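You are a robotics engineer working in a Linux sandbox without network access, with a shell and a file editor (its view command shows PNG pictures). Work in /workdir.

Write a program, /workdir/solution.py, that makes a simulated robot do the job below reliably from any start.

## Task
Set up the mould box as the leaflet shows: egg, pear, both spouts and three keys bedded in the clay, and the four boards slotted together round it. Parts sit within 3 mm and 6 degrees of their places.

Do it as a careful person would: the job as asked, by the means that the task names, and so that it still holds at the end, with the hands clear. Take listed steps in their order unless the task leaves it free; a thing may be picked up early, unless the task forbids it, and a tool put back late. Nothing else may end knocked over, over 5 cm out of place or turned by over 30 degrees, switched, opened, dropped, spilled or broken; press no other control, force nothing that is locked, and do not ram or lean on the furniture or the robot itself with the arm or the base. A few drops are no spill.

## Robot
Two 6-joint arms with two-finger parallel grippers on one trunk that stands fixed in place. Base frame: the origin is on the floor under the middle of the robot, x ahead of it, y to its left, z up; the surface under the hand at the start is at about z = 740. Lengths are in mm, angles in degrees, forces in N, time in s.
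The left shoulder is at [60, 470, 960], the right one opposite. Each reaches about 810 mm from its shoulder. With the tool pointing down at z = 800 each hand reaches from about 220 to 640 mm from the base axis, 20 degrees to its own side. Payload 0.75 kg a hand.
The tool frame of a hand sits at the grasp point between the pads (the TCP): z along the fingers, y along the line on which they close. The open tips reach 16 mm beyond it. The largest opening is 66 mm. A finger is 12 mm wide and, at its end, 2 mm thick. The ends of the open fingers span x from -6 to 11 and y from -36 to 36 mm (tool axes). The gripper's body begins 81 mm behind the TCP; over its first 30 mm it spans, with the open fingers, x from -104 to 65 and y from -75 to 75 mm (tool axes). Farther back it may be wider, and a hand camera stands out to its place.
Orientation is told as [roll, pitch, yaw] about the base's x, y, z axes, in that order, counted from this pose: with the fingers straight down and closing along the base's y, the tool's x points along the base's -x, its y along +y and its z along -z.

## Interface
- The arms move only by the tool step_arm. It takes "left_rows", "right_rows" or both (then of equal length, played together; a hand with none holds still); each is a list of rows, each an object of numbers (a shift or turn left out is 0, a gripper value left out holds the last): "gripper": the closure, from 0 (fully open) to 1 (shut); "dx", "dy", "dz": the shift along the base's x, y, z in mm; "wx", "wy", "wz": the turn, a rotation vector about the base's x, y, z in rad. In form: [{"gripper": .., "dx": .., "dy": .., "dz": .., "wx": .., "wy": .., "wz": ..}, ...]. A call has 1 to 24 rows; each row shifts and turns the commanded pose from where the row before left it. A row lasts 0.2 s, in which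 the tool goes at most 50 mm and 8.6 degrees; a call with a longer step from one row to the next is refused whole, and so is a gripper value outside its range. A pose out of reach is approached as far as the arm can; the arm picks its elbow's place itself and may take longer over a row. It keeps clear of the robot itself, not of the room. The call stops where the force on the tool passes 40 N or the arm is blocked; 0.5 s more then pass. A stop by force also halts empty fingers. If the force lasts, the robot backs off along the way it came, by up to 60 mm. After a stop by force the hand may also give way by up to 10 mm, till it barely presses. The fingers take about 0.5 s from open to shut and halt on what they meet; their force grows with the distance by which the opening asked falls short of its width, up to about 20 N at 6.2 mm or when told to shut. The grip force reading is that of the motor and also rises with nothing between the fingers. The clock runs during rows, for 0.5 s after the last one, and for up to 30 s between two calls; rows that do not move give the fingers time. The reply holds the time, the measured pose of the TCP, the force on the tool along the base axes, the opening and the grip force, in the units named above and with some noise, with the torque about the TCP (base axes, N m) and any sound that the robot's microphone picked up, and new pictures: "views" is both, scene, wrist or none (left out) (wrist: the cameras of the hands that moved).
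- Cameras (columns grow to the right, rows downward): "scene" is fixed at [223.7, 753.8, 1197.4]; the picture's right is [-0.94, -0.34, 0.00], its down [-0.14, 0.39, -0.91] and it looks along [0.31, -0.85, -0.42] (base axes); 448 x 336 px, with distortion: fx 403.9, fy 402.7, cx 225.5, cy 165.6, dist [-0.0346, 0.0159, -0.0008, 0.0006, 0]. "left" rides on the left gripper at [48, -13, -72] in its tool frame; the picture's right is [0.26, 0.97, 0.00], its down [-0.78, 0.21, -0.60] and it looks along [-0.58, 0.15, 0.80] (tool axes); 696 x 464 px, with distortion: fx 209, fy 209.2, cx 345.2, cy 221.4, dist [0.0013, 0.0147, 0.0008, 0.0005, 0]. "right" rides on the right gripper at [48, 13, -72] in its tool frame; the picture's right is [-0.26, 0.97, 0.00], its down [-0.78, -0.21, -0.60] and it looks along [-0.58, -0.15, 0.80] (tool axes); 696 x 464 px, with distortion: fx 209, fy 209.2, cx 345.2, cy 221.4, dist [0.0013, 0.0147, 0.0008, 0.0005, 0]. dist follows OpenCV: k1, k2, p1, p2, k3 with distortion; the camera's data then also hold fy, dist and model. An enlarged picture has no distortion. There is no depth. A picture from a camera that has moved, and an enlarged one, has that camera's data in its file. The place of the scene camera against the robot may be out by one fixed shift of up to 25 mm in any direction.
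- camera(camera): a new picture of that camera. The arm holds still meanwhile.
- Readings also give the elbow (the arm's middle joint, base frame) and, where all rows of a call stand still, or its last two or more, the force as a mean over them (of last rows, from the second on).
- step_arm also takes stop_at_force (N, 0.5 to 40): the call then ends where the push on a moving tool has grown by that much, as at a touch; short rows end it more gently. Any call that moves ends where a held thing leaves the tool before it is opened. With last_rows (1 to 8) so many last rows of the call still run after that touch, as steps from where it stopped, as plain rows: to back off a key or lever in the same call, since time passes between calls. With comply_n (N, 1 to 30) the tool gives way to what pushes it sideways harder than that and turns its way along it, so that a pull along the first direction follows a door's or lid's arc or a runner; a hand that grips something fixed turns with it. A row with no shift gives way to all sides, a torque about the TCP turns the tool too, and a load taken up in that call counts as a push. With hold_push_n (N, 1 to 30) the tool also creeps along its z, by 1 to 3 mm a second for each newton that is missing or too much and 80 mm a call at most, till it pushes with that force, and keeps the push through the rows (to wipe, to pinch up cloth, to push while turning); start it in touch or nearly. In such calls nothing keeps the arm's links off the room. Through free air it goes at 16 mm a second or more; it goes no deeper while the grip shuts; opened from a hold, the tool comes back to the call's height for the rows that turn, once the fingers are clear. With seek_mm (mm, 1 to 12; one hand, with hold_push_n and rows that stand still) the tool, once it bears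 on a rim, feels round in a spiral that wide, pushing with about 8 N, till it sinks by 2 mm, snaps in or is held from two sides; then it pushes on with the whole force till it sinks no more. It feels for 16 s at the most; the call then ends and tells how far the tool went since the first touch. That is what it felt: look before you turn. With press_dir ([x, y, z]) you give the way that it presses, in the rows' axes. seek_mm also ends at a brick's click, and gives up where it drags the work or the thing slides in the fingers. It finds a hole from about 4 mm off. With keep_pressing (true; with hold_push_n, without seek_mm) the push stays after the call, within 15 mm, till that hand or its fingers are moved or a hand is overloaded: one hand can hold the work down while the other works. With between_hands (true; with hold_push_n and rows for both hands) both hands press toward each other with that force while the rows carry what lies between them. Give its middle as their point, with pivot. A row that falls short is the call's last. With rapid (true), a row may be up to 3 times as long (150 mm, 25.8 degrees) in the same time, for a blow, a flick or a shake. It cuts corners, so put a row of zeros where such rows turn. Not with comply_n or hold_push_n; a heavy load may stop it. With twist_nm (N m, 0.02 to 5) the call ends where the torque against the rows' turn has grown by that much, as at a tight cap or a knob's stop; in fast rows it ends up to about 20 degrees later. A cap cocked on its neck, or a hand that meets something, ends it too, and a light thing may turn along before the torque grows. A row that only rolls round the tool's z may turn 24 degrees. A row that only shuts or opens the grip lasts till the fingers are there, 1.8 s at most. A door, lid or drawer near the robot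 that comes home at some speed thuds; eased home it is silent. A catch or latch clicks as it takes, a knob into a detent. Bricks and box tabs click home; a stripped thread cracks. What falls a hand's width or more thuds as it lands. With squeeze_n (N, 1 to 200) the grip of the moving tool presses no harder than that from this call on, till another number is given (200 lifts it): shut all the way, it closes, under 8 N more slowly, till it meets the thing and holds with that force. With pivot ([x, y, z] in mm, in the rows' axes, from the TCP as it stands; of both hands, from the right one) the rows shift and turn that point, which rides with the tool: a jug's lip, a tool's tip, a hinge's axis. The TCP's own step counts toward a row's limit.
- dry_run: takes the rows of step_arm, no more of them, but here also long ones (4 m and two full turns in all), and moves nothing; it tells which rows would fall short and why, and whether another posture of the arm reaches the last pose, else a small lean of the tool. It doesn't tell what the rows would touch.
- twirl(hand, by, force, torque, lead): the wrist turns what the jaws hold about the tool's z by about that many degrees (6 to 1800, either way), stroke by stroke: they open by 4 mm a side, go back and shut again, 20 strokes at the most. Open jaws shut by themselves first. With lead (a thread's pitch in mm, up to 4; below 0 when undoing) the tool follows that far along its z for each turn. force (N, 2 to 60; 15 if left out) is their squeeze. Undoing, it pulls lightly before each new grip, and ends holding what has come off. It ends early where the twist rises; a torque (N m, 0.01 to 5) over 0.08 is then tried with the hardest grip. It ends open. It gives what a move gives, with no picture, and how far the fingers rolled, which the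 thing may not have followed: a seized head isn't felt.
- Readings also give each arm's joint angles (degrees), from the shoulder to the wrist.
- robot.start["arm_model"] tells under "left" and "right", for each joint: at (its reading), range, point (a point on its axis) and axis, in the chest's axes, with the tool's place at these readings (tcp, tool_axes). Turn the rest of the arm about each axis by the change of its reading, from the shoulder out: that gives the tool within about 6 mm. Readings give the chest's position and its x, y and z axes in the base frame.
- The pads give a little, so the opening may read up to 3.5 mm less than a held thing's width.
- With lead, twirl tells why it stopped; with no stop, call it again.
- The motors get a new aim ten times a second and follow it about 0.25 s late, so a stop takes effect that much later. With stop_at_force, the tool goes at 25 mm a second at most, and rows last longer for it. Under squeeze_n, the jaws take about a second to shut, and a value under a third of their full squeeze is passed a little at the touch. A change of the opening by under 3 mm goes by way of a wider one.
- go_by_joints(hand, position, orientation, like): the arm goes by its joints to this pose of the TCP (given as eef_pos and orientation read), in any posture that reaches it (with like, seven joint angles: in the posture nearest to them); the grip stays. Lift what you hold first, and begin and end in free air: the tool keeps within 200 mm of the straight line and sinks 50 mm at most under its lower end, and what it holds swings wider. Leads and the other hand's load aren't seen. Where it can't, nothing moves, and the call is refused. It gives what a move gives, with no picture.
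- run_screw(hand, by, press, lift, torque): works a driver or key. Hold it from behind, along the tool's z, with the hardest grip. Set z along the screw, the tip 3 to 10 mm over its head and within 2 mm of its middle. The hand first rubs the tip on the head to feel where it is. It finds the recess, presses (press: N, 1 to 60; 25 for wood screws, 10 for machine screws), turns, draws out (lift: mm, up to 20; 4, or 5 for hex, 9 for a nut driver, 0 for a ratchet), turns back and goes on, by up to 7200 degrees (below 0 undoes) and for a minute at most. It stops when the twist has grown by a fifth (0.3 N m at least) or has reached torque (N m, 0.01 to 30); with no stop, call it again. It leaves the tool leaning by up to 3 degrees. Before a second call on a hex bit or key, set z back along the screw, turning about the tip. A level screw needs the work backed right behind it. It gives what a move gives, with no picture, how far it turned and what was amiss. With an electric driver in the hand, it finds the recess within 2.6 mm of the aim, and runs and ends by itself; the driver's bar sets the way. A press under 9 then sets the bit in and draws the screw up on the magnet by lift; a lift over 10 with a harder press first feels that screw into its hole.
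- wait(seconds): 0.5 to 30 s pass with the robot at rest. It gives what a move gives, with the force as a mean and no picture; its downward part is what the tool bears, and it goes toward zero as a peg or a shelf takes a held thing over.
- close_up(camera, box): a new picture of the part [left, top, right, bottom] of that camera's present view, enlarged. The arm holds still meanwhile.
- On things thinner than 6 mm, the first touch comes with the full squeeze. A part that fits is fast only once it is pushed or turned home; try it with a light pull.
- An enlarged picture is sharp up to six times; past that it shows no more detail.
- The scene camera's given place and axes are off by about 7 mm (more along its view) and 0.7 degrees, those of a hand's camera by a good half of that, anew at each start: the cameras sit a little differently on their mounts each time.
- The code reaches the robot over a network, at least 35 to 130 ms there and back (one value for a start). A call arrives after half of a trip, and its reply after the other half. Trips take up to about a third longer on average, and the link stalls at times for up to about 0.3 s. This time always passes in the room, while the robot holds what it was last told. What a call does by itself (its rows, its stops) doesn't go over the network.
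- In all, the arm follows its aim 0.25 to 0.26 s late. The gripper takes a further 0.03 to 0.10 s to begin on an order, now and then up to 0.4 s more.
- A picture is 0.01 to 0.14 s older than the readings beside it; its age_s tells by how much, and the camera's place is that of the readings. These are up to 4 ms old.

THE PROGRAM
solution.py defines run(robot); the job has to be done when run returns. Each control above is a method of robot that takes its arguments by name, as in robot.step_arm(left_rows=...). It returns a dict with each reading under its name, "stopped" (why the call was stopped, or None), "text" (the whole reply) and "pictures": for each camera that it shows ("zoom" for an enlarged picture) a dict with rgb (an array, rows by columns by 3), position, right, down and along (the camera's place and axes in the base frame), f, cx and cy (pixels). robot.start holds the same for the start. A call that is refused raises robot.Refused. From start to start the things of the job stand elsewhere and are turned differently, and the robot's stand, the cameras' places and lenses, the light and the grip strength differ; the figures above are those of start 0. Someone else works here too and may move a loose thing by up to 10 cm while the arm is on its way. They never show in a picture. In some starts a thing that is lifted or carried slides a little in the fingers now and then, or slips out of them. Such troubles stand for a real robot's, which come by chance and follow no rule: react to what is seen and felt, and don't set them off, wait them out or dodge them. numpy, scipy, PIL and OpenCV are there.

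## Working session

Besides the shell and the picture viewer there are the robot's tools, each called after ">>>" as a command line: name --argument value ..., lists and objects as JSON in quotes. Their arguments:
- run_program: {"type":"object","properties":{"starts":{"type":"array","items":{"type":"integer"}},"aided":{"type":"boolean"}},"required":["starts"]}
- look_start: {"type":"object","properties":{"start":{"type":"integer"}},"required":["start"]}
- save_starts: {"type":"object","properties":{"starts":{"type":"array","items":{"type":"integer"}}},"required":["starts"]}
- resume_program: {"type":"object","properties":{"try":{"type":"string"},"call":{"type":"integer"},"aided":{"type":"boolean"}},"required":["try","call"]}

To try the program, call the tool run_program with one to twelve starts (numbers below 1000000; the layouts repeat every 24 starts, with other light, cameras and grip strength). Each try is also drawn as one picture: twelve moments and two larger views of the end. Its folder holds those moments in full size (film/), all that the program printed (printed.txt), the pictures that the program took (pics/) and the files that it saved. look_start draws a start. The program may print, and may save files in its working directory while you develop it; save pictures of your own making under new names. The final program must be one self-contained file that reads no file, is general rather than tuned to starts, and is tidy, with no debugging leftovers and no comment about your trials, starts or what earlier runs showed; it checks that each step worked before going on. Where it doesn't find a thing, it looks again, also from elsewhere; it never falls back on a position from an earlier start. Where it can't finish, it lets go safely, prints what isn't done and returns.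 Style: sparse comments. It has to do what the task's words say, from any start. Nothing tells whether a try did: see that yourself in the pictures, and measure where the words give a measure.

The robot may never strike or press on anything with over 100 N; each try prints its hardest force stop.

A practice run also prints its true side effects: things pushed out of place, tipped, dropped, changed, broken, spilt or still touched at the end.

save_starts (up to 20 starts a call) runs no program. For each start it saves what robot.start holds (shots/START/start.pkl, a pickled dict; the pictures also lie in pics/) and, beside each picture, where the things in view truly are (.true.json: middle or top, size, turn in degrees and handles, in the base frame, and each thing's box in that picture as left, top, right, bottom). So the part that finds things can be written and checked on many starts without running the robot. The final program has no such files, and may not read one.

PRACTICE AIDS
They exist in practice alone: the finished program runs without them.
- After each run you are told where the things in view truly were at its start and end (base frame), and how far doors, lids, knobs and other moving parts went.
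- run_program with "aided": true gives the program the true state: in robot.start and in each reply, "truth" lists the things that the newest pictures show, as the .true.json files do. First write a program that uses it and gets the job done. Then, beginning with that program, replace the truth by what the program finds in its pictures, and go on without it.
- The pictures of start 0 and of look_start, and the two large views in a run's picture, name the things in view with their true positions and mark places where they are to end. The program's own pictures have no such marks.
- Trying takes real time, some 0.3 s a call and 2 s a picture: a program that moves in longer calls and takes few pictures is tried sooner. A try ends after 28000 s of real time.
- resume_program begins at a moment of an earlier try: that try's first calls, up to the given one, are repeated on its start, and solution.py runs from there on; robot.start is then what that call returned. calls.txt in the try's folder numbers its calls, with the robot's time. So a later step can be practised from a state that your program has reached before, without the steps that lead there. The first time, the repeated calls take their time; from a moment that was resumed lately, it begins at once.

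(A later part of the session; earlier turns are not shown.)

```bash
cd /workdir; cat dev/p9_job.py
```

```text
# --------------------------------------------------------------------- the job

REGRASP = 5.0
BEDDED = sum(STOCK[kind] for kind in PARTS)
# The way down into a place, as (outward, up) from it and the lower edge's outward swing.
# A long board comes in over its batten and feels its way along the clay; a short one swings past the clay's edge.
DESCENT = {"key": [(0, 14, 0), (0, -1, 0)],
           "long": [(11, 50, 0), (11, 22.5, 0), (-2.8, 20.5, 0), (-2.2, 11, 0), (-0.3, 6, 0), (0, 0, 0)],
           "short": [(0.3, 88, 0), (0.3, 44, 0), (0.5, 35, 0), (0.8, 32, 3), (0.8, 22, 3), (0.5, 14, 0), (0.3, -1, 0)]}
# How far the mould or the rack may be drawn nearer and how much askew, and what speaks against it.
DRAWS = [(0, 0, 0)] + [(distance, turn * DEG, cost + 2 * bool(turn))
                       for distance, cost in ((38, 4), (80, 9), (120, 12)) for turn in (0, -20, 20)]


class Job(World):

    # Planning

    def spots(self, kind):
        """Poses on free table in which a thing can be left for a new grip."""
        room = cv2.distanceTransform(np.uint8(self.free & ~covered(self.bodies(), 6)), cv2.DIST_L2, 5) * CELL
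        if kind in BOARDS:
            rests = ([(flat(0, 0, yaw * DEG, HIGH / 2), 22) for yaw in range(0, 180, 30)]
                     + [(frame(THICK / 2 * Z, rot(Z * yaw * DEG) @ LYING), 56) for yaw in range(0, 360, 90)])
        else:
            rests = [(resting(height * Z, toward * DEG, rise), PARTS[kind].size + 22)
                     for height, rise in RESTS[kind] if height < 20 for toward in range(0, 1 if abs(rise) > 1 else 360, 30)]
        poses = []
        for rest, needed in rests:
            steps = np.outer(np.linspace(-90, 90, 7) * (kind in BOARDS), rest[:2, 0] / CELL).round().astype(int)
            cramped = np.min([np.roll(room, step, (0, 1)) for step in steps], 0) < needed
            for wanted in ((330, 0), (400, -220), (400, 220)):
                cost = norm(GRID - wanted) + 1e4 * cramped
                if cost.min() < 200:
                    poses.append(shifted(rest, np.r_[GRID[np.unravel_index(cost.argmin(), cost.shape)], TABLE]))
        return poses

    def place_costs(self, kind, pose, bodies, final=True):
        """For each hand and grasp, the cost of leaving a thing at this pose; a board held by a tab can't be slotted in."""
        barred = 99 * final * by_tab(kind, grasps(kind)[0])
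        return np.concatenate([rate_grasps(arm.hand, kind, pose, bodies, True)[0] + barred for arm in self.arms])

    def stations(self, index, aside):
        """Where a thing may go next, its place first: the poses, each grasp's cost there, and the cost from there on."""
        kind, place = PLACES[index]
        bodies = self.bodies(self.occupant(index))
        poses = [self.mould.pose @ place] + (self.spots(kind) if aside else [])
        table = np.array([self.place_costs(kind, pose, bodies, pose is poses[0]) for pose in poses])
        legs = (table[:, None] + table).min(-1) + REGRASP
        onward = np.r_[0, legs[1:, 0]]
        onward[1:] = (legs + onward)[1:].min(1)
        return poses, table, onward

    def plan(self, index):
        """The hand, the thing and the tool's frame to take it with, and the stations for its way."""
        kind = PLACES[index][0]
        things = [self.occupant(index)] if self.occupant(index) else [t for t in self.things if t.kind == kind and t.place is None]
        if self.lacking(kind):
            raise Trouble(f"a {kind} was not found")
        picks = [[rate_grasps(arm.hand, kind, thing.pose, self.bodies(thing), False) for arm in self.arms] for thing in things]
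        costs, frames = (np.array([np.concatenate([rated[k] for rated in pick]) for pick in picks]) for k in (0, 1))
        for T in self.tried:
            alike = (frames[..., :3, :3] * T[:3, :3]).sum((-1, -2)) - 3
            costs += 4 * np.exp(4 * alike) * (norm(frames[..., :3, 3] - T[:3, 3]) < 30)
        for aside in (False, True):
            stations = _, table, onward = self.stations(index, aside)
            total = costs + np.minimum((table + onward[:, None]).min(0), 90)
            if total.min() < REGRASP + 4:
                break
        if not np.isfinite(table[0].min()):
            raise Trouble(f"no hand can reach the {kind}'s place")
        if not np.isfinite(total.min()):
            if things[0].slot is None and things[0].place is None and self.draw_rack(things[0]):
                self.dislodge(things[0])
            for thing in things:
                self.forget(thing)
            raise Trouble(f"no hand can take the {kind}")
        which, grasp = np.unravel_index(total.argmin(), total.shape)
        self.detail = total.min()
        return self.arms[2 * grasp // total.shape[1]], things[which], frames[which, grasp], stations

    def delivery(self, arm, poses, onward):
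        """For the grip as it is: the best station's cost and number, the thing's turn there and how much higher to let go."""
        kind = arm.held.kind
        frames = np.reshape(poses, (-1, 1, 4, 4)) @ turns(kind, 4) @ arm.grasp
        cost, raised = rate(arm.hand, kind, frames, self.bodies(), True)
        cost = cost + onward[:, None] + 0.15 * abs(inverse(arm.hand, frames)[0] - arm.goal).max(-1)
        if not np.isfinite(cost).any():
            raise Trouble(f"the {kind} can't be put down as it is held")
        station, turn = np.unravel_index(cost.argmin(), cost.shape)
        return station, turns(kind, 4)[turn], raised[station, turn]

    # Handling

    def holds(self, arm):
        width = PINCH[arm.held.kind][1]
        return 0.55 * width - 1 < arm.gap < 1.3 * width + 6

    def check_grip(self, arm):
        if not self.holds(arm):
            raise Trouble(f"the {arm.held.kind} is not in the hand")

    def reach(self, arm, T):
        arm.move(backed(T, 42))
        arm.arrive(backed(T, 30), T[:3, 2], 1.6)
        arm.move(T, step=5)

    def close_in(self, arm, thing, T):
        """Bring the open fingers round a thing, after a new look at it."""
        kind, grasp = thing.kind, inv(thing.pose) @ T
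        self.go(arm, backed(T, 60), TAB + 5 if by_tab(kind, grasp) else PINCH[kind][1] + (24 if kind in BOARDS else 14))
        self.refit(arm, thing)
        if stride(thing.pose @ grasp, T, 15, 12 * DEG) > 1:
            raise Trouble(f"the {kind} has moved")
        self.reach(arm, thing.pose @ grasp)
        return thing.pose @ grasp

    def look_at_held(self, arm):
        return arm.look() if arm.held.kind in BOARDS else arm.look_at(apply(arm.pose, 10 * Z), arm.held.shape.size + 10)

    def pick(self, arm, thing, T):
        self.tried.append(T)
        T = self.close_in(arm, thing, T)
        grasp = inv(thing.pose) @ arm.pose @ frame((inv(arm.pose) @ T)[1, 3] * Y)
        arm.grip(0, 4)
        arm.held, arm.grasp, arm.taken = thing, grasp, grasp
        thing.place, thing.seated, thing.proven, thing.doubted, thing.pressed = None, None, False, False, False
        self.check_grip(arm)
        arm.move(lifted(arm.pose, 30 if thing.kind in PARTS or thing.slot is not None else 45), step=4)
        self.check_grip(arm)
        self.filled, thing.slot = [slot for slot in self.filled if slot != thing.slot], None
        self.fit_held(arm, [self.look_at_held(arm)])
        arm.taken = arm.grasp

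    def withdraw(self, arm, wider):
        if wider:
            arm.grip(arm.gap + wider, 2)
        arm.follow(arm.straight(backed(arm.pose, 12), step=3) + [arm.joints(backed(arm.pose, back)) for back in (18, 26, 34)], hold=0)
        arm.move(backed(arm.target, 24), step=12, gap=OPEN)

    def release(self, arm, place=None):
        thing = arm.held
        thing.pose, thing.place, arm.held = arm.pose @ inv(arm.grasp), place, None
        self.withdraw(arm, 4.5 if by_tab(thing.kind, arm.grasp) else 16 if thing.kind in BOARDS else 8)

    def lower(self, arm, stages, slack=4.8, along=0 * X):
        """Go down in short steps, keeping the place true `along`; false if the thing meets something before the end."""
        start, back = arm.target, 0 * X
        for stage in stages:
            count = int(stride(start, stage, 10, 1)) + 1
            for T in (blend(start, stage, (i + 1) / count) for i in range(count)):
                arm.move(shifted(T, back), step=2.5)
                lag = (arm.pose - T)[:3, 3]
                if lag[2] > 6.5:
                    return arm.pose[2, 3] - stages[-1][2, 3] < slack
                if T[2, 3] - stages[-1][2, 3] > 44 and lag[2] < 2.5:
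                    arm.learn()
                else:
                    back = back - 0.5 * (lag @ along) * along
            start = stage
        return lag[2] < slack

    def set_aside(self, arm, pose, raised):
        thing, standing = arm.held, abs(pose[2, 2]) > 0.9
        self.go(arm, lifted(pose @ arm.grasp, 25))
        self.check_grip(arm)
        with contextlib.suppress(Trouble):
            self.fit_held(arm, [self.look_at_held(arm)])
        T = lifted(pose @ arm.grasp, -2 if standing else raised)
        arm.arrive(lifted(T, 16), -Z, 1.6)
        self.lower(arm, [T])
        self.release(arm)
        thing.pose = frame([*thing.pose[:2, 3], pose[2, 3]], pose[:3, :3])

    def lay_down(self, arm):
        """Put a thing on free table as it comes, as low as the hand can."""
        thing, spots = arm.held, [pose[:3, 3] for pose in self.spots(arm.held.kind)]
        points = np.r_[HOUSING_POINTS, finger_points(round(arm.gap) + 8), with_margin(apply(inv(arm.grasp), thing.shape.tips), 0)]
        frames = np.array([frame(at - R @ inv(arm.grasp)[:3, 3], R) for at in spots[::3] for R in attitudes()]).reshape(-1, 4, 4)
        frames = lifted(frames, -clearance(frames, points, []))
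        poses = frames @ inv(arm.grasp)
        cost = (poses[:, 2, 3] / 2 + 20 * abs(poses[:, 2, 2]) * (thing.kind in PARTS) + strain(arm.hand, frames)
                + strain(arm.hand, lifted(frames, 40)) + 99 * (clearance(frames, points, self.bodies(), 0) < 10))
        if not np.isfinite(cost).any():
            raise Trouble(f"there is no room to put the {thing.kind} down")
        T = frames[cost.argmin()]
        self.go(arm, lifted(T, 30))
        self.lower(arm, [T])
        self.release(arm)
        self.forget(thing)

    def aim_for(self, index, mould):
        """A place's pose; for a short board, that of the slots as they stand."""
        kind, place = PLACES[index]
        poses = [inv(self.mould.pose) @ t.pose for t in self.riders(self.mould) if t.kind == "long"]
        if kind == "short" and len(poses) == 2:
            side = np.sign(place[0, 3])
            ends = [apply(pose, (side * np.sign(pose[0, 0]) * SHORT_AT, 0, 20)) for pose in poses]
            ends = [np.r_[side * max(side * x, SHORT_AT - 0.8), y, place[2, 3]] for x, y, _ in ends]
            place = frame(np.mean(ends, 0), rot(Z * wrap(heading(ends[1] - ends[0]) - np.pi / 2, np.pi)) @ ACROSS)
        return mould @ place

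    def insert(self, arm, index, turn, raised):
        kind, place = PLACES[index]
        way = DESCENT.get(kind, [(0, raised + 10, 0), (0, -1, 0)])

        def tools(mould):
            goal, outward = self.aim_for(index, mould) @ turn, mould[:3, :3] @ unit(place[:3, 3] * [1, 1, 0])
            return [frame(goal[:3, 3] + out * outward + (max(up, raised - 1) if raised else up) * Z,
                          rot(np.cross(outward, Z) * swing * DEG) @ goal[:3, :3]) @ arm.grasp for out, up, swing in way]

        self.go(arm, lifted(tools(self.mould.pose)[0], 0 if kind == "short" else 8))
        failures, settled, planned = 0, 0, arm.grasp
        for _ in range(20):
            self.check_grip(arm)
            if failures or kind in BOARDS:
                self.watch(arm)
            view = arm.look()
            mould = self.sight_mould(view)
            self.fit_held(arm, [view if kind in BOARDS else self.look_at_held(arm)] + self.from_aside(arm, mould))
            if kind in BOARDS and stride(arm.grasp, planned, np.inf, 13 * DEG) > 1:
                raise Trouble(f"the {kind} has turned in the fingers")
            hover, *stages = tools(shifted(mould, 1.3 * (failures > 1) * rot(2.4 * failures * Z)[0]))
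            miss = (arm.pose @ inv(arm.grasp))[:3, 3] - (hover @ inv(arm.grasp))[:3, 3]
            self.detail = miss, stride(arm.pose, hover, np.inf, DEG)
            if miss[0] < -15 and not self.riders(self.mould):
                raise Trouble("the mould has moved away")
            if norm(miss[:2]) > 15:
                self.go(arm, lifted(hover, 8))
                continue
            askew = stride(arm.pose, hover, np.inf, (2 if kind in BOARDS else 3) * DEG) > 1
            if settled < 1 or settled < 4 and (norm(miss[:2]) > 1.4 or askew):
                settled += 1
                arm.arrive(hover, -Z, 0.8, 6)
                if kind not in ("egg", "pear"):
                    continue
            if self.lower(arm, stages, 10 if kind in BOARDS else 7.8 if kind == "key" else 5.5, mould[:3, 0] * (kind == "long")):
                return self.release(arm, index)
            arm.move(hover, step=4)
            failures, settled = failures + 1, 0
            if failures == (3 if kind in BOARDS else 5):
                break
        for thing in self.riders(self.mould):
            if thing.kind in ("spout", "long"):
                thing.seated, thing.proven = None, False
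        raise Trouble(f"the {kind} doesn't go into its place")

    # Sliding things

    def shove(self, point, way, distance, top, moving):
        """Push with the shut fingertips, which meet the thing at the point and no more than `top` above it."""
        frames = np.tile(np.eye(4), (len(attitudes()), 1, 1))
        tips = (finger_points(0)[:, :3] - [PAD_X, 0, TIP]) @ attitudes().transpose(0, 2, 1)
        rise = -tips[..., 2].min(1)
        tips[..., 2] += rise[:, None]
        lead = np.where(tips[..., 2] < top, tips @ way, -np.inf).max(1)
        frames[:, :3, :3] = attitudes()
        frames[:, :3, 3] = point - attitudes() @ [PAD_X, 0, TIP] + np.outer(rise, Z) - np.outer(lead, way)
        starts, ends = frame(-10 * way) @ frames, frame(distance * way) @ frames
        points = np.r_[HOUSING_POINTS, finger_points(0)]
        staying = [body for body in self.bodies() if not any(body[1] is thing.pose for thing in moving)]
        room = np.minimum(clearance(starts, points, self.bodies()), clearance(ends, points, staying))
        cost = beyond(lead, 0, 6) + beyond(lean_of(frames), 0, 35 * DEG) + np.where(room > -0.5, beyond(-room, -1, 1), np.inf)
        costs = np.array([cost + np.max([strain(arm.hand, T) for T in (lifted(starts, 50), starts, ends)], 0)
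                          + 0.4 * abs(inverse(arm.hand, starts)[0] - arm.goal).max(1) for arm in self.arms])
        if not np.isfinite(costs.min()):
            raise Trouble("no hand can push there")
        which, best = np.unravel_index(costs.argmin(), costs.shape)
        arm = self.arms[which]
        self.go(arm, lifted(starts[best], 50), 0)
        arm.move(lifted(starts[best], 30))
        arm.arrive(lifted(starts[best], 20), -Z, 1.6)
        if not self.lower(arm, [starts[best]]):
            raise Trouble("the fingers met something on their way down")
        arm.slide(ends[best])
        arm.move(shifted(arm.pose, 3 * Z - 8 * way), step=3, hold=0)
        arm.move(lifted(arm.target, 55), step=12)
        arm.grip(OPEN)
        return arm

    def press(self, thing):
        """Bed a part that sits high or tilted by a push on its higher end."""
        thing.pressed, thing.seated, axis = True, None, thing.pose[:3, 2]
        along = 0.65 * thing.shape.size * np.sign(axis[2])
        top = thing.shape.size * axis if thing.kind == "key" else along * axis + thing.shape.radius(along) * Z
        return self.shove(thing.pose[:3, 3] + top, -Z, 5, 11, [thing])

    def dislodge(self, thing):
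        """Push a fallen thing the way that gives it most room."""
        middle, points = thing.pose[:3, 3], apply(thing.pose, thing.shape.tips)

        def merit(way):
            steps = np.array([frame(2 * Z + t * way) for t in range(0, 41, 8)])
            room = clearance(steps, with_margin(points, 0), self.bodies(thing), 0)
            return min(room[-1], 25) + 5 * min(room.min() - room[0], 0) - 0.15 * abs(middle[0] + 40 * way[0] - 400)

        for way in sorted((rot(Z * turn * DEG)[0] for turn in range(0, 360, 20)), key=merit)[:-9:-1]:
            with contextlib.suppress(Trouble):
                return self.shove(middle + ((points - middle) @ way).min() * way - 2 * Z, way, 40, 11, [thing])

    def drag(self, arm, base, shift, dip=0):
        """Draw the base along by what is between the fingers."""
        start = arm.pose
        arm.slide(shifted(start, shift), dip)
        moved = (arm.pose - start)[:3, 3] * [1, 1, 0]
        arm.trim = np.zeros(6)
        arm.move(arm.pose)
        self.relocate(base, shifted(base.pose, moved))

    def best_draw(self, base, way, burden):
        """The shift of the mould or the rack that eases the work most and meets least on its way."""
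        moving = [base, *self.riders(base)]
        points = with_margin(np.concatenate([apply(t.pose, t.shape.edges[::4, :3]) for t in moving]), 0)
        staying = [body for body in self.bodies() if not any(body[1] is t.pose for t in moving)]
        best = np.inf, None
        for distance, turn, cost in DRAWS:
            shift = distance * rot(Z * turn) @ way
            for shape, pose in staying:
                room = clearance(np.array([frame(t * shift) for t in np.linspace(0, 1, 7)]), points, [(shape, pose)], 0)
                cost += (room.min() < min(room[0] - 2, 8)) * (8 if isinstance(shape, Turned) else 30)
            if cost < best[0]:
                best = min(best, (cost + burden(shift), shift), key=lambda option: option[0])
            self.detail = log("draw", base.kind, distance, turn / DEG, cost, best[0])
        return best[1]

    def draw_mould(self):
        """Draw the mould nearer if its far side is hard to reach; true if it isn't."""
        def burden(shift):
            pose, taker = shifted(self.mould.pose, shift), self.arms[int(bool(self.rack) and self.rack.pose[1, 3] < 0)]
            bodies, total = [(MOULD, pose), PLATFORM], 99 * (shift.any() and pose[0, 3] < 390)
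            for kind, place in PLACES[BEDDED:]:
                costs = self.place_costs(kind, pose @ place, bodies).reshape(2, -1).min(1)
                total += 1.3 * min(40, *(cost + REGRASP * (arm is not taker) for cost, arm in zip(costs, self.arms)))
                bodies.append((BOARDS[kind], pose @ place))
            return total

        side = min((X, -X, Y, -Y), key=lambda side: self.mould.pose[0, :3] @ side)
        shift = self.best_draw(self.mould, self.mould.pose[:3, :3] @ side, burden)
        if not shift.any():
            return True
        holds, gap, cost = hooks(side)
        frames = self.mould.pose @ holds
        cost = cost + beyond(lean_of(frames), 0, 35 * DEG) + 99 * (clearance(frames, HOUSING_POINTS, self.bodies()) < 0)
        way = np.array([frames, lifted(frames, 60), frame(shift) @ frames])
        costs = np.array([cost + strain(arm.hand, way).max(0) for arm in self.arms])
        if not np.isfinite(costs.min()):
            raise Trouble("no hand can draw the mould")
        which, best = np.unravel_index(costs.argmin(), costs.shape)
        arm, goal = self.arms[which], self.mould.pose[:3, 3] + shift
        self.detail = log("hook", arm.hand, side, costs.min(), tool(frames[best]), six(holds[best]))
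        self.go(arm, backed(frames[best], 60), gap)
        pose = self.sight_mould(arm.look())
        if norm(pose[:3, 3] + shift - goal) > 15:
            return False
        self.reach(arm, pose @ holds[best])
        self.drag(arm, self.mould, shift + 18 * unit(shift), 12)
        arm.move(shifted(arm.target, -3 * unit(shift)), hold=0)
        self.withdraw(arm, 0)
        self.sight_mould(arm.look())
        return norm(self.mould.pose[:3, 3] - goal) < 15

    def draw_rack(self, *stuck):
        """Draw the rack nearer if a board in it, or a thing stuck behind it, is hard to reach; true if that gains nothing."""
        boards = self.riders(self.rack)

        def costs(thing, shift):
            others = [(t.shape, shifted(t.pose, shift)) for t in boards if t is not thing] + self.fixtures
            pose = thing.pose if thing in stuck else shifted(thing.pose, shift)
            rated = [rate_grasps(arm.hand, thing.kind, pose, others, False) for arm in self.arms]
            return [np.concatenate([part[k] for part in rated]) for k in (0, 1)]

        if not boards:
            return True
        shift = self.best_draw(self.rack, self.rack.pose[:3, 1] * -np.sign(self.rack.pose[0, 1]),
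                               lambda shift: sum(min(costs(thing, shift)[0].min(), 40) for thing in stuck or boards))
        if not shift.any():
            return True
        board = max(boards, key=lambda board: board.pose[:3, 3] @ shift)
        cost, frames = costs(board, 0 * X)
        cost = cost + costs(board, shift)[0] + (apply(inv(board.pose), frames[:, :3, 3])[:, 0] / 12)**2
        if not np.isfinite(cost.min()):
            return True
        arm = self.arms[2 * cost.argmin() // len(cost)]
        self.close_in(arm, board, frames[cost.argmin()])
        arm.grip(0, 4)
        self.drag(arm, self.rack, shift)
        self.withdraw(arm, 7)
        self.refit(arm, board)

    def restore_rack(self):
        """Push the rack back if it was drawn far; true once it is near where it stood."""
        if not self.rack:
            raise Trouble("the rack was not found")
        rack, back = self.rack, (self.rack_home - self.rack.pose)[:3, 3]
        if norm(back) < 40:
            return True
        side = -Y * np.sign(rack.pose[:3, 1] @ back)
        way = -rack.pose[:3, :3] @ side
        self.shove(apply(rack.pose, 84.3 * side + 15 * Z), way, back @ way - 8, 12, [rack])
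        self.relocate(rack, shifted(rack.pose, (back @ way - 8) * way))
        if not self.sight_rack(rack.pose):
            raise Trouble("the rack doesn't show clearly")

    # Checking

    def measure(self, arm, thing, wide, aside, mould):
        """The fit of a thing in its place, with the mould at this pose; the true place is preferred."""
        (kind, place), move = PLACES[thing.place], mould @ inv(self.mould.pose)
        guess = nearest_turn(kind, mould @ place, thing.pose)
        others = [(shape, lifted(move @ pose, -(shape is MOULD and kind in PARTS))) for shape, pose in self.bodies(thing)]
        if kind in BOARDS:
            views, sigma, rivals = [wide] + aside, [2, 1, 1.5, 0.02, 0.012, 0.01], [guess @ frame(step) for step in (8 * Z, 7 * X, -7 * X)]
        else:
            views, sigma = [arm.look_at(guess[:3, 3], thing.shape.size + 18)] + aside, [2, 2, 1.5, 0.03, 0.03, 1e-3]
            rivals = [guess @ frame(out * Z) for out in ((5, 10) if kind == "spout" else (5,))]
        fit = best_fit(views, thing.shape, [guess], sigma, 6, others)
        if fit.support < 0.88:
            rival = best_fit(views, thing.shape, rivals + [move @ thing.pose], sigma, 6, others)
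            fit = rival if rival.support > fit.support + (0.15 if thing.proven else 0.05) else fit
        self.detail = views
        return fit

    def inspect(self, arm, things):
        """Judge things that have been put in their places; in doubt they are left for another look."""
        wide = arm.look()
        mould = self.sight_mould(wide)
        aside = self.from_aside(arm, mould)
        for thing in things:
            (kind, place), fit = PLACES[thing.place], self.measure(arm, thing, wide, aside, mould)
            shift, turn = offset(Thing(kind, inv(mould) @ fit.pose), place)
            plan = shift[:2] * {"long": (1, 0.5), "short": (0.6, 0.8)}.get(kind, 1)
            error = max(norm(plan) / 2.6, abs(shift[2] - 0.6) / 2.5, turn / ((5 + thing.pressed) * DEG))
            limit = 1.5 if thing.proven else 1.15 if thing.doubted else 1
            if fit.support > 0.5 and error < limit or thing.proven and fit.seen < 2 * thing.shape.size:
                thing.seated, thing.proven, thing.doubted = True, True, False
                along = np.clip(shift @ place[:3, 0], -2.5, 2.5) * (kind in BOARDS)
                thing.pose = self.mould.pose @ place @ frame(along * X)
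            elif not thing.doubted and (fit.support < 0.85 or error < 2 or thing.proven):
                thing.seated, thing.doubted = None, True
            elif fit.support > 0.6:
                thing.seated, thing.proven, thing.doubted = False, False, False
                thing.pose = self.mould.pose @ inv(mould) @ fit.pose
            else:
                self.forget(thing)
            self.detail = self.detail_hook(thing, fit, self.detail, shift, turn)
        if self.lost:
            raise Trouble(f"the {self.lost[0].kind} is not in its place")

    def survey(self, things):
        self.inspect(self.face(apply(self.mould.pose, 40 * Z), 230), things)

    # The whole

    def is_filled(self, index):
        return bool(self.occupant(index) and self.occupant(index).seated)

    def advance(self, last):
        """One step toward filling the places up to this one; true once they are filled."""
        if not self.riders(self.mould):
            self.attempt(self.draw_mould)
        for index in range(last + 1):
            thing, (kind, place) = self.occupant(index), PLACES[index]
            while thing and thing.seated is None:
                self.survey([thing])
            if not self.is_filled(index):
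                break
        else:
            self.tried = []
            return True
        if thing and kind in PARTS:
            shift, turn = offset(thing, self.mould.pose @ place)
            x, y, z = shift @ self.mould.pose[:3, :3]
            if kind == "spout" and abs(x) < 4 and y > 1 and z < 3 and turn < 15 * DEG:
                thing.seated = None
                point = apply(self.mould.pose, place[:3, 3] + [0, y + 13.6, 1.5])
                return self.inspect(self.shove(point, -self.mould.pose[:3, 1], y + 2.2, 11, [thing]), [thing])
            if np.hypot(x, y) < 4 and not thing.pressed:
                return self.inspect(self.press(thing), [thing])
        arm, thing, T, (poses, _, onward) = self.plan(index)
        self.pick(arm, thing, T)
        onward[0] = 99 * by_tab(kind, arm.grasp)
        station, turn, raised = self.delivery(arm, poses, onward)
        if station:
            self.set_aside(arm, poses[station] @ turn, raised)
        else:
            self.insert(arm, index, turn, raised)
            self.inspect(arm, [thing])

    def put_away(self, arm):
        """Free a hand that still has a thing."""
        thing = arm.held
        if not self.holds(arm):
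            arm.held, thing.slot = None, None
            self.forget(thing)
            return
        if arm.pose[2, 3] < TABLE + (170 if thing.kind in BOARDS else 80):
            arm.follow(np.linspace(arm.goal, arm.raised(arm.goal, 50), 9)[1:])
        poses = self.spots(thing.kind)
        try:
            station, turn, raised = self.delivery(arm, poses, np.zeros(len(poses)))
        except Trouble:
            return self.lay_down(arm)
        self.set_aside(arm, poses[station] @ turn, raised)

    def recover(self):
        for arm in self.arms:
            arm.unsure = True
            if arm.held:
                self.put_away(arm)
            if arm.pose[2, 3] < TABLE + 95:
                arm.grip(arm.gap + 6)
                arm.follow(np.linspace(arm.goal, arm.raised(arm.goal, 50), 9)[1:])

    def regroup(self):
        self.recover()
        return self.take_stock()

    def persist(self, step, *arguments, tries=14):
        """Repeat a step till it tells that it is done, clearing up after each mishap."""
        trouble = None
        for _ in range(tries):
            try:
                if trouble:
                    self.regroup()
                    trouble = None
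                if step(*arguments):
                    return
            except Exception as error:
                trouble = error
                print(f"Trying again: {error}")
                self.detail = troubled(error)
        raise Trouble(trouble or "it would not come right")

    def complete(self, count):
        """Fill the first so many places, and see that all of them hold."""
        for index in range(count):
            self.persist(self.advance, index)
        self.survey(self.riders(self.mould))
        while doubted := [thing for thing in self.riders(self.mould) if thing.seated is None]:
            self.survey(doubted)
        return all(map(self.is_filled, range(count)))

    def attempt(self, step):
        """A step that only eases the work or tidies up, so the job goes on without it."""
        try:
            self.persist(step, tries=3)
        except Trouble as error:
            print(f"Left as it is: {error}")
            self.persist(self.regroup, tries=2)

    def work(self):
        self.persist(self.take_stock, self.calibrate(), tries=4)
        self.persist(self.complete, BEDDED, tries=4)
        self.attempt(self.draw_rack)
        self.persist(self.complete, len(PLACES), tries=4)
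        self.attempt(self.restore_rack)

    def stand_down(self):
        """Put down what is still held, and take the hands away."""
        for step in (self.recover, self.recover, *[functools.partial(self.park, arm) for arm in self.arms]):
                step()


def run(robot):
    job = Job(robot)
    try:
        job.work()
    except Exception as error:
        print(f"Giving up: {error}")
    job.stand_down()
    missing = [kind for index, (kind, _) in enumerate(PLACES) if not job.is_filled(index)]
    print(f"Not in place: {', '.join(missing)}" if missing else "The mould box is set up.")
```

```bash
cd /workdir; cat dev/p8_world.py
```

```text
# ------------------------------------------------------ what the robot knows

# Where the hands look out from: x, y to the hand's own side, z, and the lean.
LOOKOUTS = ((340, 230, 1030, 0), (500, 230, 1020, 5), (520, 300, 1000, 25), (300, 430, 1000, -10),
            (400, 60, 1030, 10), (280, 150, 1000, -20), (500, 480, 1000, 15))
PARK = (330, 450, 1150, 15)
CLAY_MIDDLE = frame(40 * Z)
STOCK = collections.Counter(kind for kind, _ in PLACES)


class World:
    def __init__(self, robot):
        self.robot, self.arms = robot, [Arm(robot, hand) for hand in HANDS]
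        self.arms[0].other, self.arms[1].other = self.arms[::-1]
        self.mould, self.rack, self.rack_home, self.filled = None, None, None, [0, 1, 2, 3]
        data = robot.start["pictures"]["scene"]
        self.scene, self.scene_cast, self.scene_known = camera_frame(data), colour_cast(data["rgb"]), False
        self.things, self.fixtures, self.free = [], [PLATFORM], np.zeros(GRID.shape[:2], bool)
        self.lost, self.missed, self.eyes, self.tried = [], [], [], []

    def bodies(self, skip=None):
        held = [arm.held for arm in self.arms]
        return [t.body for t in (self.mould, self.rack, *self.things) if t and t is not skip and t not in held] + self.fixtures

    def riders(self, base):
        return [t for t in self.things if (t.place if base is self.mould else t.slot) is not None]

    def relocate(self, base, pose):
        for thing in self.riders(base):
            thing.pose = pose @ inv(base.pose) @ thing.pose
        base.pose = pose

    def forget(self, thing):
        """Give up a thing that is no longer where it was seen; with a board in the rack, at first the whole rack."""
        if thing.slot is None or thing.slot in self.missed:
            self.lost.append(thing)
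            self.filled = [slot for slot in self.filled if slot != thing.slot]
        else:
            self.rack = None
            self.missed.append(thing.slot)
        self.things = [t for t in self.things if t is not thing and (self.rack or t.slot is None)]

    def occupant(self, index):
        return next((thing for thing in self.things if thing.place == index), None)

    def admit(self, kind, pose):
        """Take note of a thing that has been found, which may be in a place of its kind."""
        thing = Thing(kind, pose)
        for index, (wanted, place) in enumerate(PLACES):
            shift, turn = offset(thing, self.mould.pose @ place)
            if wanted == kind and not self.occupant(index) and norm(shift) < 13 and turn < 20 * DEG:
                thing.place = index
        self.things.append(thing)

    def post(self, arm, x, y, z, lean):
        return frame((x, y * np.sign(SHOULDER[arm.hand][1]), z), hand_axes(0, lean * DEG))

    def park(self, arm):
        home = self.post(arm, *PARK)
        if norm(arm.target[:3, 3] - home[:3, 3]) > 20:
            arm.travel(home, self.bodies())

    def go(self, arm, T, gap=None):
        other = arm.other
        side, at = np.sign(SHOULDER[other.hand][1]), other.target[:3, 3]
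        if side * (at[1] - T[1, 3]) < 330 or side * at[1] < 200 or at[2] < 950:
            self.park(other)
        arm.travel(T, self.bodies(), gap)

    # Calibration

    def find_fingers(self, arm):
        """Correct the camera's place on the hand by where it sees the open fingers."""
        for lookout in LOOKOUTS:
            view = arm.look_at(apply(arm.pose, 2 * Z), 42)
            view.blockers = []
            fit = best_fit([view], fingers(view.gap), [view.tool @ frame(step) for step in (0 * X, 4 * X, -4 * X, 4 * Z, -4 * Z)],
                           [4, 4, 4, 0.005, 0.005, 0.005], 10)
            if fit.support > 0.6:
                arm.mount = inv(fit.pose) @ view.pose
                return
            self.go(arm, self.post(arm, *lookout))
        raise Trouble(f"the {arm.hand} camera doesn't show its fingers")

    def built(self):
        """The mould with what is known to sit in it."""
        return Group([(MOULD, np.eye(4))] + [(t.shape, inv(self.mould.pose) @ t.pose) for t in self.riders(self.mould) if t.seated])

    def fit_mould(self, view, guesses, rough=False):
        blockers = [t.body for t in self.things if not t.seated]
        sigma, reach = ([15, 15, 15, 0.05, 0.05, 0.07], 35) if rough else ([3, 3, 3, 0.012, 0.012, 0.015], 8)
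        return best_fit([view], self.built(), guesses, sigma, reach, blockers, 40, 2 if rough else 0.7)

    def search_mould(self, view):
        guesses = [pose @ frame(R=rot(Z * turn * np.pi / 2)) for pose in match_pattern([view], MOULD_PATTERN, 1) for turn in range(4)]
        return self.fit_mould(view, guesses, True) if guesses else None

    def solve(self, sightings):
        """The joints' zero errors, and the mould's place on the table, that explain all sightings of it."""
        def adopt(x):
            for arm, part in zip(self.arms, x[3:].reshape(2, 12)):
                arm.offsets, arm.extra = part[:6], nudge(part[6:])
            return flat(*x[:3])

        def misses(x):
            back = inv(adopt(x) @ CLAY_MIDDLE)
            return np.concatenate([weight @ as_six(back @ arm.frame_at(q) @ arm.mount @ seen) for arm, q, seen, weight in sightings]
                                  + [x[3:] / scale[3:]])

        scale = np.r_[20, 20, 0.05, np.tile(np.r_[np.array([1.5, 1, 1.5, 3, 3, 4]) * DEG, 1, 1, 2, [0.5 * DEG] * 3], 2)]
        start = np.r_[self.mould.pose[:2, 3], heading(self.mould.pose[:3, 0]),
                      np.concatenate([np.r_[arm.offsets, as_six(arm.extra)] for arm in self.arms])]
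        self.mould.pose = adopt(least_squares(misses, start, x_scale=scale, loss="soft_l1", f_scale=2.0, max_nfev=15).x)

    def calibrate(self):
        views = []
        for number, lookout in enumerate(LOOKOUTS):
            for arm in self.arms:
                self.go(arm, self.post(arm, *lookout), OPEN)
                if number == 0:
                    self.find_fingers(arm)
                views.append(arm.look())
            scene = Picture(self.robot.camera(camera="scene")["pictures"]["scene"], self.scene, self.scene_cast)
            scene.blockers = self.arms[0].limbs + self.arms[1].limbs
            guesses = match_pattern(views + [scene], MOULD_PATTERN, 1)
            if guesses:
                self.mould = Thing("mould", guesses[0])
                try:
                    return views + self.study_mould()
                except Trouble:
                    self.mould = None
        raise Trouble("the mould was not found")

    def study_mould(self):
        views, sightings, tall = [], [], [(solid(((0, 900), (-700, 700), (0, TABLE + 100))), np.eye(4))]
        self.fixtures += tall
        try:
            for arm in self.arms:
                tried, count = [arm.goal], 0
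                while count < 5:
                    frames, cost = viewpoints(arm, apply(self.mould.pose, 40 * Z), 240, self.bodies())
                    if len(tried) > count + 4 or not len(frames):
                        raise Trouble("the mould doesn't show clearly")
                    q = inverse(arm.hand, frames)[0]
                    novelty = np.min([norm((q - other) * [2, 2, 2, 1.5, 1.5, 0.5]) for other in tried], 0)
                    choice = (cost - 4 * np.minimum(novelty, 1.3) * (count > 0) + 0.4 * abs(q - arm.goal).max(1)**2
                              + 5 * (novelty < 0.3)).argmin()
                    self.go(arm, frames[choice])
                    tried.append(arm.goal)
                    view = arm.look()
                    fit = self.fit_mould(view, [self.mould.pose], True) if count else None
                    if not fit or fit.support < 0.68:
                        fit = self.search_mould(view)
                    views.append(view)
                    if fit and fit.support > 0.62:
                        if sightings and angle(fit.pose[:3, 0], self.mould.pose[:3, 0]) > 30 * DEG:
                            continue
                        noise = fit.covariance + np.diag(np.r_[[0.7] * 3, [0.2 * DEG] * 3]**2)
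                        sightings.append((arm, view.q, inv(view.pose) @ fit.pose @ CLAY_MIDDLE, np.linalg.inv(np.linalg.cholesky(noise))))
                        if len(sightings) == 1:
                            self.mould.pose = fit.pose
                        self.solve(sightings)
                        count += 1
        finally:
            self.fixtures.pop()
        return views

    # Taking stock

    def level_under(self, view, pixel):
        for height, half in ((CLAY_TOP, (CLAY_X, CLAY_Y)), (SLATE_TOP, (110, 100))):
            if (abs(apply(inv(self.mould.pose), view.on_level(pixel, TABLE + height + 10))[:2]) < half).all():
                return TABLE + height
        return TABLE

    def shows(self, arm, point, radius):
        eye = arm.pose @ arm.mount
        p = apply(inv(eye), point)
        ring = point + radius * np.r_[np.eye(3), -np.eye(3)]
        return (norm(p) < 430 and (abs(p[:2]) < p[2] * np.array([1.1, 0.85])).all() and eye[2, 3] - point[2] > 0.75 * norm(p)
                and not hidden(eye[:3, 3], ring, [(fingers(round(arm.gap)), arm.pose)], 2).any())

    def face(self, point, distance):
        """Bring the handiest camera to look at a point, from another side than the last few times."""
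        options = []
        for arm, far in itertools.product(self.arms, (distance, 1.4 * distance)):
            frames, cost = viewpoints(arm, point, far, self.bodies())
            if len(frames) and not arm.held:
                cost = cost + abs(inverse(arm.hand, frames)[0] - arm.goal).max(1) + (far > distance)
                for eye in self.eyes[-2:]:
                    cost += 3 * np.exp(-(norm((frames @ arm.mount)[:, :3, 3] - eye) / 70)**2)
                options.append((cost.min(), arm, frames[cost.argmin()]))
        if not options:
            raise Trouble("no hand can look there")
        _, arm, T = min(options, key=lambda option: option[0])
        self.go(arm, T, OPEN)
        self.eyes.append((T @ arm.mount)[:3, 3])
        return arm

    def identify(self, view, kind, point, blockers):
        pixels = [pixel for _, pixel in blobs(view, kind)] or [view.project(point)]
        pixel = min(pixels, key=lambda pixel: norm(pixel - view.project(point)))
        fit = fit_resting(view, kind, pixel, self.level_under(view, pixel), blockers)
        return fit if fit.support > 0.7 and fit.seen > 2.5 * PARTS[kind].size else None

    def examine(self, kind, point):
        """The small part at this point, if there is one; from nearer by unless it shows well from where a hand is."""
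        def look(arm):
            return self.identify(arm.look_at(point, PARTS[kind].size + 22), kind, point, self.bodies())

        fits = [look(arm) for arm in self.arms if self.shows(arm, point, PARTS[kind].size)]
        if not any(fit and fit.support > 0.88 for fit in fits):
            with contextlib.suppress(Trouble):
                fits.append(look(self.face(point, 240)))
        return max(filter(None, fits), key=lambda fit: fit.support, default=None)

    def lacking(self, kind):
        return STOCK[kind] - sum(thing.kind == kind for thing in self.things)

    def gather_parts(self, views, refuted, least):
        for kind in PARTS:
            clues = []
            for view in views if self.lacking(kind) else ():
                for weight, pixel in blobs(view, kind):
                    point = view.on_level(pixel, self.level_under(view, pixel) + (SPOUT_HIGH if kind == "spout" else RESTS[kind][0][0]))
                    if not hidden(view.eye, point[None], [t.body for t in self.things if t.kind in BOARDS], 8)[0]:
                        clues.append((weight, point))
            ranked = [(sum(w for w, other in clues if norm(other - point) < 18) + weight, point) for weight, point in clues]
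            for weight, point in sorted(ranked, key=lambda clue: -clue[0]):
                known = [t.pose[:3, 3] for t in self.things if t.kind == kind] + refuted[kind]
                if not self.lacking(kind) or weight < least or any(norm(point - other) < 22 for other in known):
                    continue
                fit = self.examine(kind, point)
                if fit and all(norm(fit.pose[:3, 3] - t.pose[:3, 3]) > 14 for t in self.things):
                    self.admit(kind, fit.pose)
                else:
                    refuted[kind].append(point)

    def fit_rack(self, view, guesses):
        """The rack with the boards that should be in it; it looks much the same one slot along, so that is tried too."""
        shape = Group([(RACK, np.eye(4))] + [(BOARDS[RACKED[slot][0]], RACKED[slot][1]) for slot in self.filled])
        others = [t.body for t in (self.mould, *self.things) if t.slot is None]
        guesses = [near for pose in guesses for near in around(pose, 14)]
        fit = best_fit([view], shape, guesses, [10, 10, 3, 0.01, 0.01, 0.07], 20, others, 70)
        for _ in range(2):
            rivals = [best_fit([view], shape, [fit.pose @ flat(0, y, turn, 0)], [3, 3, 2, 0.01, 0.01, 0.02], 6, others, 70)
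                      for y in (-46, 0, 46) for turn in (0, np.pi)]
            fit = max([fit] + rivals, key=lambda fit: fit.seen * (fit.support - 0.4))
        return fit

    def sight_rack(self, guess):
        """Look at the rack from above; true if it is about there."""
        for _ in range(2):
            view = self.face(apply(guess, 50 * Z), 320).look()
            fit = self.fit_rack(view, [guess] + match_pattern([view], rack_pattern(self.filled), 2))
            guess, moved = on_table(fit.pose), norm(fit.pose[:2, 3] - guess[:2, 3])
            if moved < 35 or fit.support < 0.4:
                break
        if fit.support < 0.5 or fit.seen < 400:
            return False
        self.rack = Thing("rack", guess)
        self.rack_home = guess if self.rack_home is None else self.rack_home
        self.things = [t for t in self.things if t.slot is None] + [Thing(RACKED[s][0], guess @ RACKED[s][1], s) for s in self.filled]
        return True

    def gather_boards(self, views):
        return self.rack or any(map(self.sight_rack, match_pattern(views, rack_pattern(self.filled), 2)))

    def fit_prop(self, view, shape, guesses):
        """Note where the model rest or the key block is in the way, if it shows at one of these poses."""
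        others = [body for body in self.bodies() if body[0] is not shape]
        fit = best_fit([view], shape, guesses, [6, 6, 2, 0.005, 0.005, 0.06], 14, others)
        if fit.support > 0.65 and fit.seen > 150:
            self.fixtures = [body for body in self.fixtures if body[0] is not shape] + [(shape, on_table(fit.pose))]
        self.detail = log("prop", shape is KEY_BLOCK, fit.support, fit.seen, six(fit.pose)), overlay("prop%d" % (shape is KEY_BLOCK), view, [fit])

    def gather_props(self, views):
        spouts = [t.pose for t in self.things if t.kind == "spout" and abs(t.pose[2, 3] - TABLE - SPOUT_HIGH) < 4]
        rests = [flat(*pose[:2, 3], heading(pose[:3, 2]) - np.pi / 2) @ frame((-x, -y, 0)) for pose in spouts for x, y, _ in SPOUT_STANDS]
        blocks = [pose for pose in match_pattern(views, BLOCK_PATTERN, 5) if pose[1, 3] * self.rack_home[1, 3] < 0]
        for shape, guesses in ((MODEL_REST, rests), (KEY_BLOCK, blocks[:1])):
            if guesses:
                with contextlib.suppress(Trouble):
                    self.fit_prop(self.face(np.mean(guesses, 0)[:3, 3], 300).look(), shape, guesses)

    def hunt(self, kind, last):
        """Look from several sides for a thing that has fallen or been moved near this pose."""
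        wide, near, point = [], [], np.r_[last[:2, 3], TABLE + 30]
        while len(wide) < min(len(near) + 2, 4):
            arm = self.face(point, 300 if kind in BOARDS else 250)
            wide.append(arm.look())
            for shape, pose in self.fixtures[1:]:
                self.fit_prop(wide[-1], shape, [pose])
            for pose in swarm(wide[-2:], kind, self.bodies(), self.free, 1, last):
                point = pose[:3, 3]
                near.append(arm.look_at(point, SHAPES[kind].size + 40))
                fit = fit_fallen(near[-2:], kind, self.bodies(), self.free, last) if len(near) > 1 else None
                self.detail = hunted(self, kind, near[-2:], fit, wide[-2:])
                if fit and fit.support > 0.8 - 0.1 * (len(wide) - 2):
                    return self.admit(kind, fit.pose)

    def complete_stock(self):
        return self.rack and not any(map(self.lacking, STOCK))

    def take_stock(self, earlier=()):
        """Look round till every thing of the job is known."""
        while self.lost:
            thing = self.lost.pop()
            self.hunt(thing.kind, thing.pose)
        views, refuted = list(earlier), {kind: [] for kind in STOCK}
        for view in views:
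            view.refresh()
        for number in range(bool(earlier), len(LOOKOUTS)):
            if self.complete_stock():
                break
            for arm in self.arms:
                self.go(arm, self.post(arm, *LOOKOUTS[number]), OPEN)
                views.append(arm.look())
            self.free |= np.any([from_above(view, "table", 0)[0] > 0.6 for view in views], 0)
            self.gather_boards(views)
            self.gather_parts(views, refuted, 0.9 if number < 3 else 0.4 if number < 6 else 0.1)
            for kind in STOCK if self.rack and number in (3, 6) else ():
                for pose in swarm(views[-6:], kind, self.bodies(), self.free, 2) if self.lacking(kind) else ():
                    if self.lacking(kind):
                        self.hunt(kind, pose)
        if earlier and self.rack:
            self.gather_props(views)
        self.free |= covered(self.bodies(), 18)
        return True

    # Close looks

    def spectacle(self, arm):
        return 0.55 * apply(self.mould.pose, 30 * Z) + 0.45 * (arm.pose[:3, 3] - 30 * Z)

    def watch(self, arm):
        """Bring the other hand's camera to where it sees this hand's load from the side, and the mould with it."""
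        other, point, bodies = arm.other, self.spectacle(arm), self.bodies() + arm.limbs + [arm.held.body]
        if other.watching is arm.held or other.held:
            return
        found = [viewpoints(other, point, distance, bodies, slant) for distance in (340, 440) for slant in (0.45, 0.9)]
        frames, cost = (np.concatenate(part) for part in zip(*found))
        sights = point - (frames @ other.mount)[:, :3, 3]
        elbow, wrist, tip = arm.joint_points
        spine = np.r_[np.linspace(elbow, wrist, 6), np.linspace(wrist, tip, 5)]
        apart = np.min([norm((frames @ [0, 0, -back, 1])[:, None, :3] - spine).min(1) for back in (0, 100, 200)], 0)
        cost += (12 * (1 - abs(unit(sights) @ arm.pose[:3, 1]))**2 + norm(sights) / 150 + beyond(unit(sights)[:, 2], -0.6, 0.1)
                 + beyond(-apart, -300, 30) + 0.3 * abs(inverse(other.hand, frames)[0] - other.goal).max(1))
        cost[(apart < 240) | (frames[:, 2, 3] < TABLE + 130)] = np.inf
        if np.isfinite(cost).any():
            other.travel(frames[cost.argmin()], bodies, OPEN)
            other.watching = arm.held
            self.detail = log("watch", cost.min(), apart[cost.argmin()], sights[cost.argmin()], tool(frames[cost.argmin()]))

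    def from_aside(self, arm, mould):
        """The watching hand's picture, or else the fixed camera's, placed so that the mould has this pose; none if it's hidden."""
        other = arm.other
        if other.watching:
            picture, limbs = other.look_at(self.spectacle(arm), 135), arm.limbs
        else:
            data = enlarge(self.robot, "scene", self.scene, apply(mould, 55 * Z), 85 if self.scene_known else 130)
            picture, limbs = Picture(data, self.scene, self.scene_cast), arm.limbs + other.limbs
        own, rough = picture.blockers, not (other.watching or self.scene_known)
        picture.blockers = own + limbs
        fit = self.fit_mould(picture, around(mould, 20 if rough else 4), rough)
        if fit.support < 0.54 or fit.seen < 350:
            return []
        move = mould @ inv(fit.pose)
        picture.pose, picture.blockers = move @ picture.pose, [(shape, move @ pose) for shape, pose in own] + limbs
        if not other.watching:
            self.scene, self.scene_known = picture.pose, True
        return [picture]

    def sight_mould(self, view):
        """The mould's pose as this view has it."""
        fit = self.fit_mould(view, around(self.mould.pose, 4))
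        if fit.support < 0.6:
            fit = max([fit, self.fit_mould(view, around(self.mould.pose, 25), True), self.search_mould(view) or fit],
                      key=lambda fit: fit.support)
        if fit.support < 0.55 or fit.seen < 90:
            raise Trouble("the mould doesn't show clearly")
        self.relocate(self.mould, on_table(fit.pose @ CLAY_MIDDLE))
        return fit.pose

    def fit_held(self, arm, views):
        """Update how the hand holds its thing: much as it was taken, unless it shows to have slid."""
        thing, tool = arm.held, arm.pose
        about = tool @ frame((PAD_X, 0, TIP - 3))
        sigma, loose = [2, 0.5, 2, 0.012, 0.03, 0.05], [3, 0.7, 3, 0.05, 0.12, 0.12]
        if thing.kind in BOARDS and not by_tab(thing.kind, arm.grasp):
            sigma, loose = [1.5, 0.5, 1.5, 0.012, 0.02, 0.012], [5, 0.5, 5, 0.012, 0.1, 0.012]
        if thing.kind == "key":
            sigma[3:] = 0.006, 0.008, 0.02
        best = Fit(views, thing.shape, tool @ inv(arm.taken), sigma, 5, self.bodies(), about)
        for x, z, pitch in ((0, 0, 0), (0, 0, 0.2), (0, 0, -0.2), (0, 5, 0), (5, 0, 0), (-5, 0, 0), (0, 0, 0.45), (0, 0, -0.45)):
            if best.support < 0.8:
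                start = about @ nudge(np.array([x, 0, z, 0, pitch, 0])) @ inv(about) @ tool @ inv(arm.grasp)
                fit = Fit(views, thing.shape, start, loose, 10, self.bodies(), about)
                pinched = apply(inv(fit.pose), about[:3, 3])
                if thing.shape.distance(pinched) < 0 and fit.support > best.support + 0.06 + norm(fit.shift[:3]) / 120:
                    best, arm.taken = fit, inv(fit.pose) @ tool
        if best.support < 0.45:
            raise Trouble(f"the {thing.kind} doesn't show in the hand")
        thing.pose, arm.grasp = best.pose, inv(best.pose) @ tool
        return best

    def refit(self, arm, thing):
        """Look again at a thing that is to be picked up."""
        others = self.bodies(thing)
        if thing.kind in BOARDS:
            guesses = around(thing.pose, 6) + around(thing.pose, 14)[1:]
            sigma = [3, 2, 0.5, 0.02, 0.005, 0.02] if thing.pose[2, 2] > 0.999 else [3, 2, 3, 0.03, 0.03, 0.03]
            fit = best_fit([arm.look()], thing.shape, guesses, sigma, 8, others, enough=0.75)
            fit = fit if fit.support > 0.5 else None
        else:
            view = arm.look_at(thing.pose[:3, 3], thing.shape.size + 22)
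            fit = self.identify(view, thing.kind, thing.pose[:3, 3], others)
            if not fit or fit.support < 0.9:
                guesses = [thing.pose] + ([frame(fit.pose[:3, 3], thing.pose[:3, :3])] if fit else [])
                local = best_fit([view], thing.shape, guesses, [3, 3, 3, 0.08, 0.08, 1e-3], 6, others)
                fit = local if local.support > (fit.support - 0.04 if fit else 0.62) else fit
        if not fit:
            self.forget(thing)
            raise Trouble(f"the {thing.kind} is not where it was")
        pose = nearest_turn(thing.kind, fit.pose, thing.pose)
        if thing.slot is not None:
            self.relocate(self.rack, on_table(pose @ inv(RACKED[thing.slot][1])))
        thing.pose = pose
        self.detail = log("refit support", fit.support, fit.seen)
```

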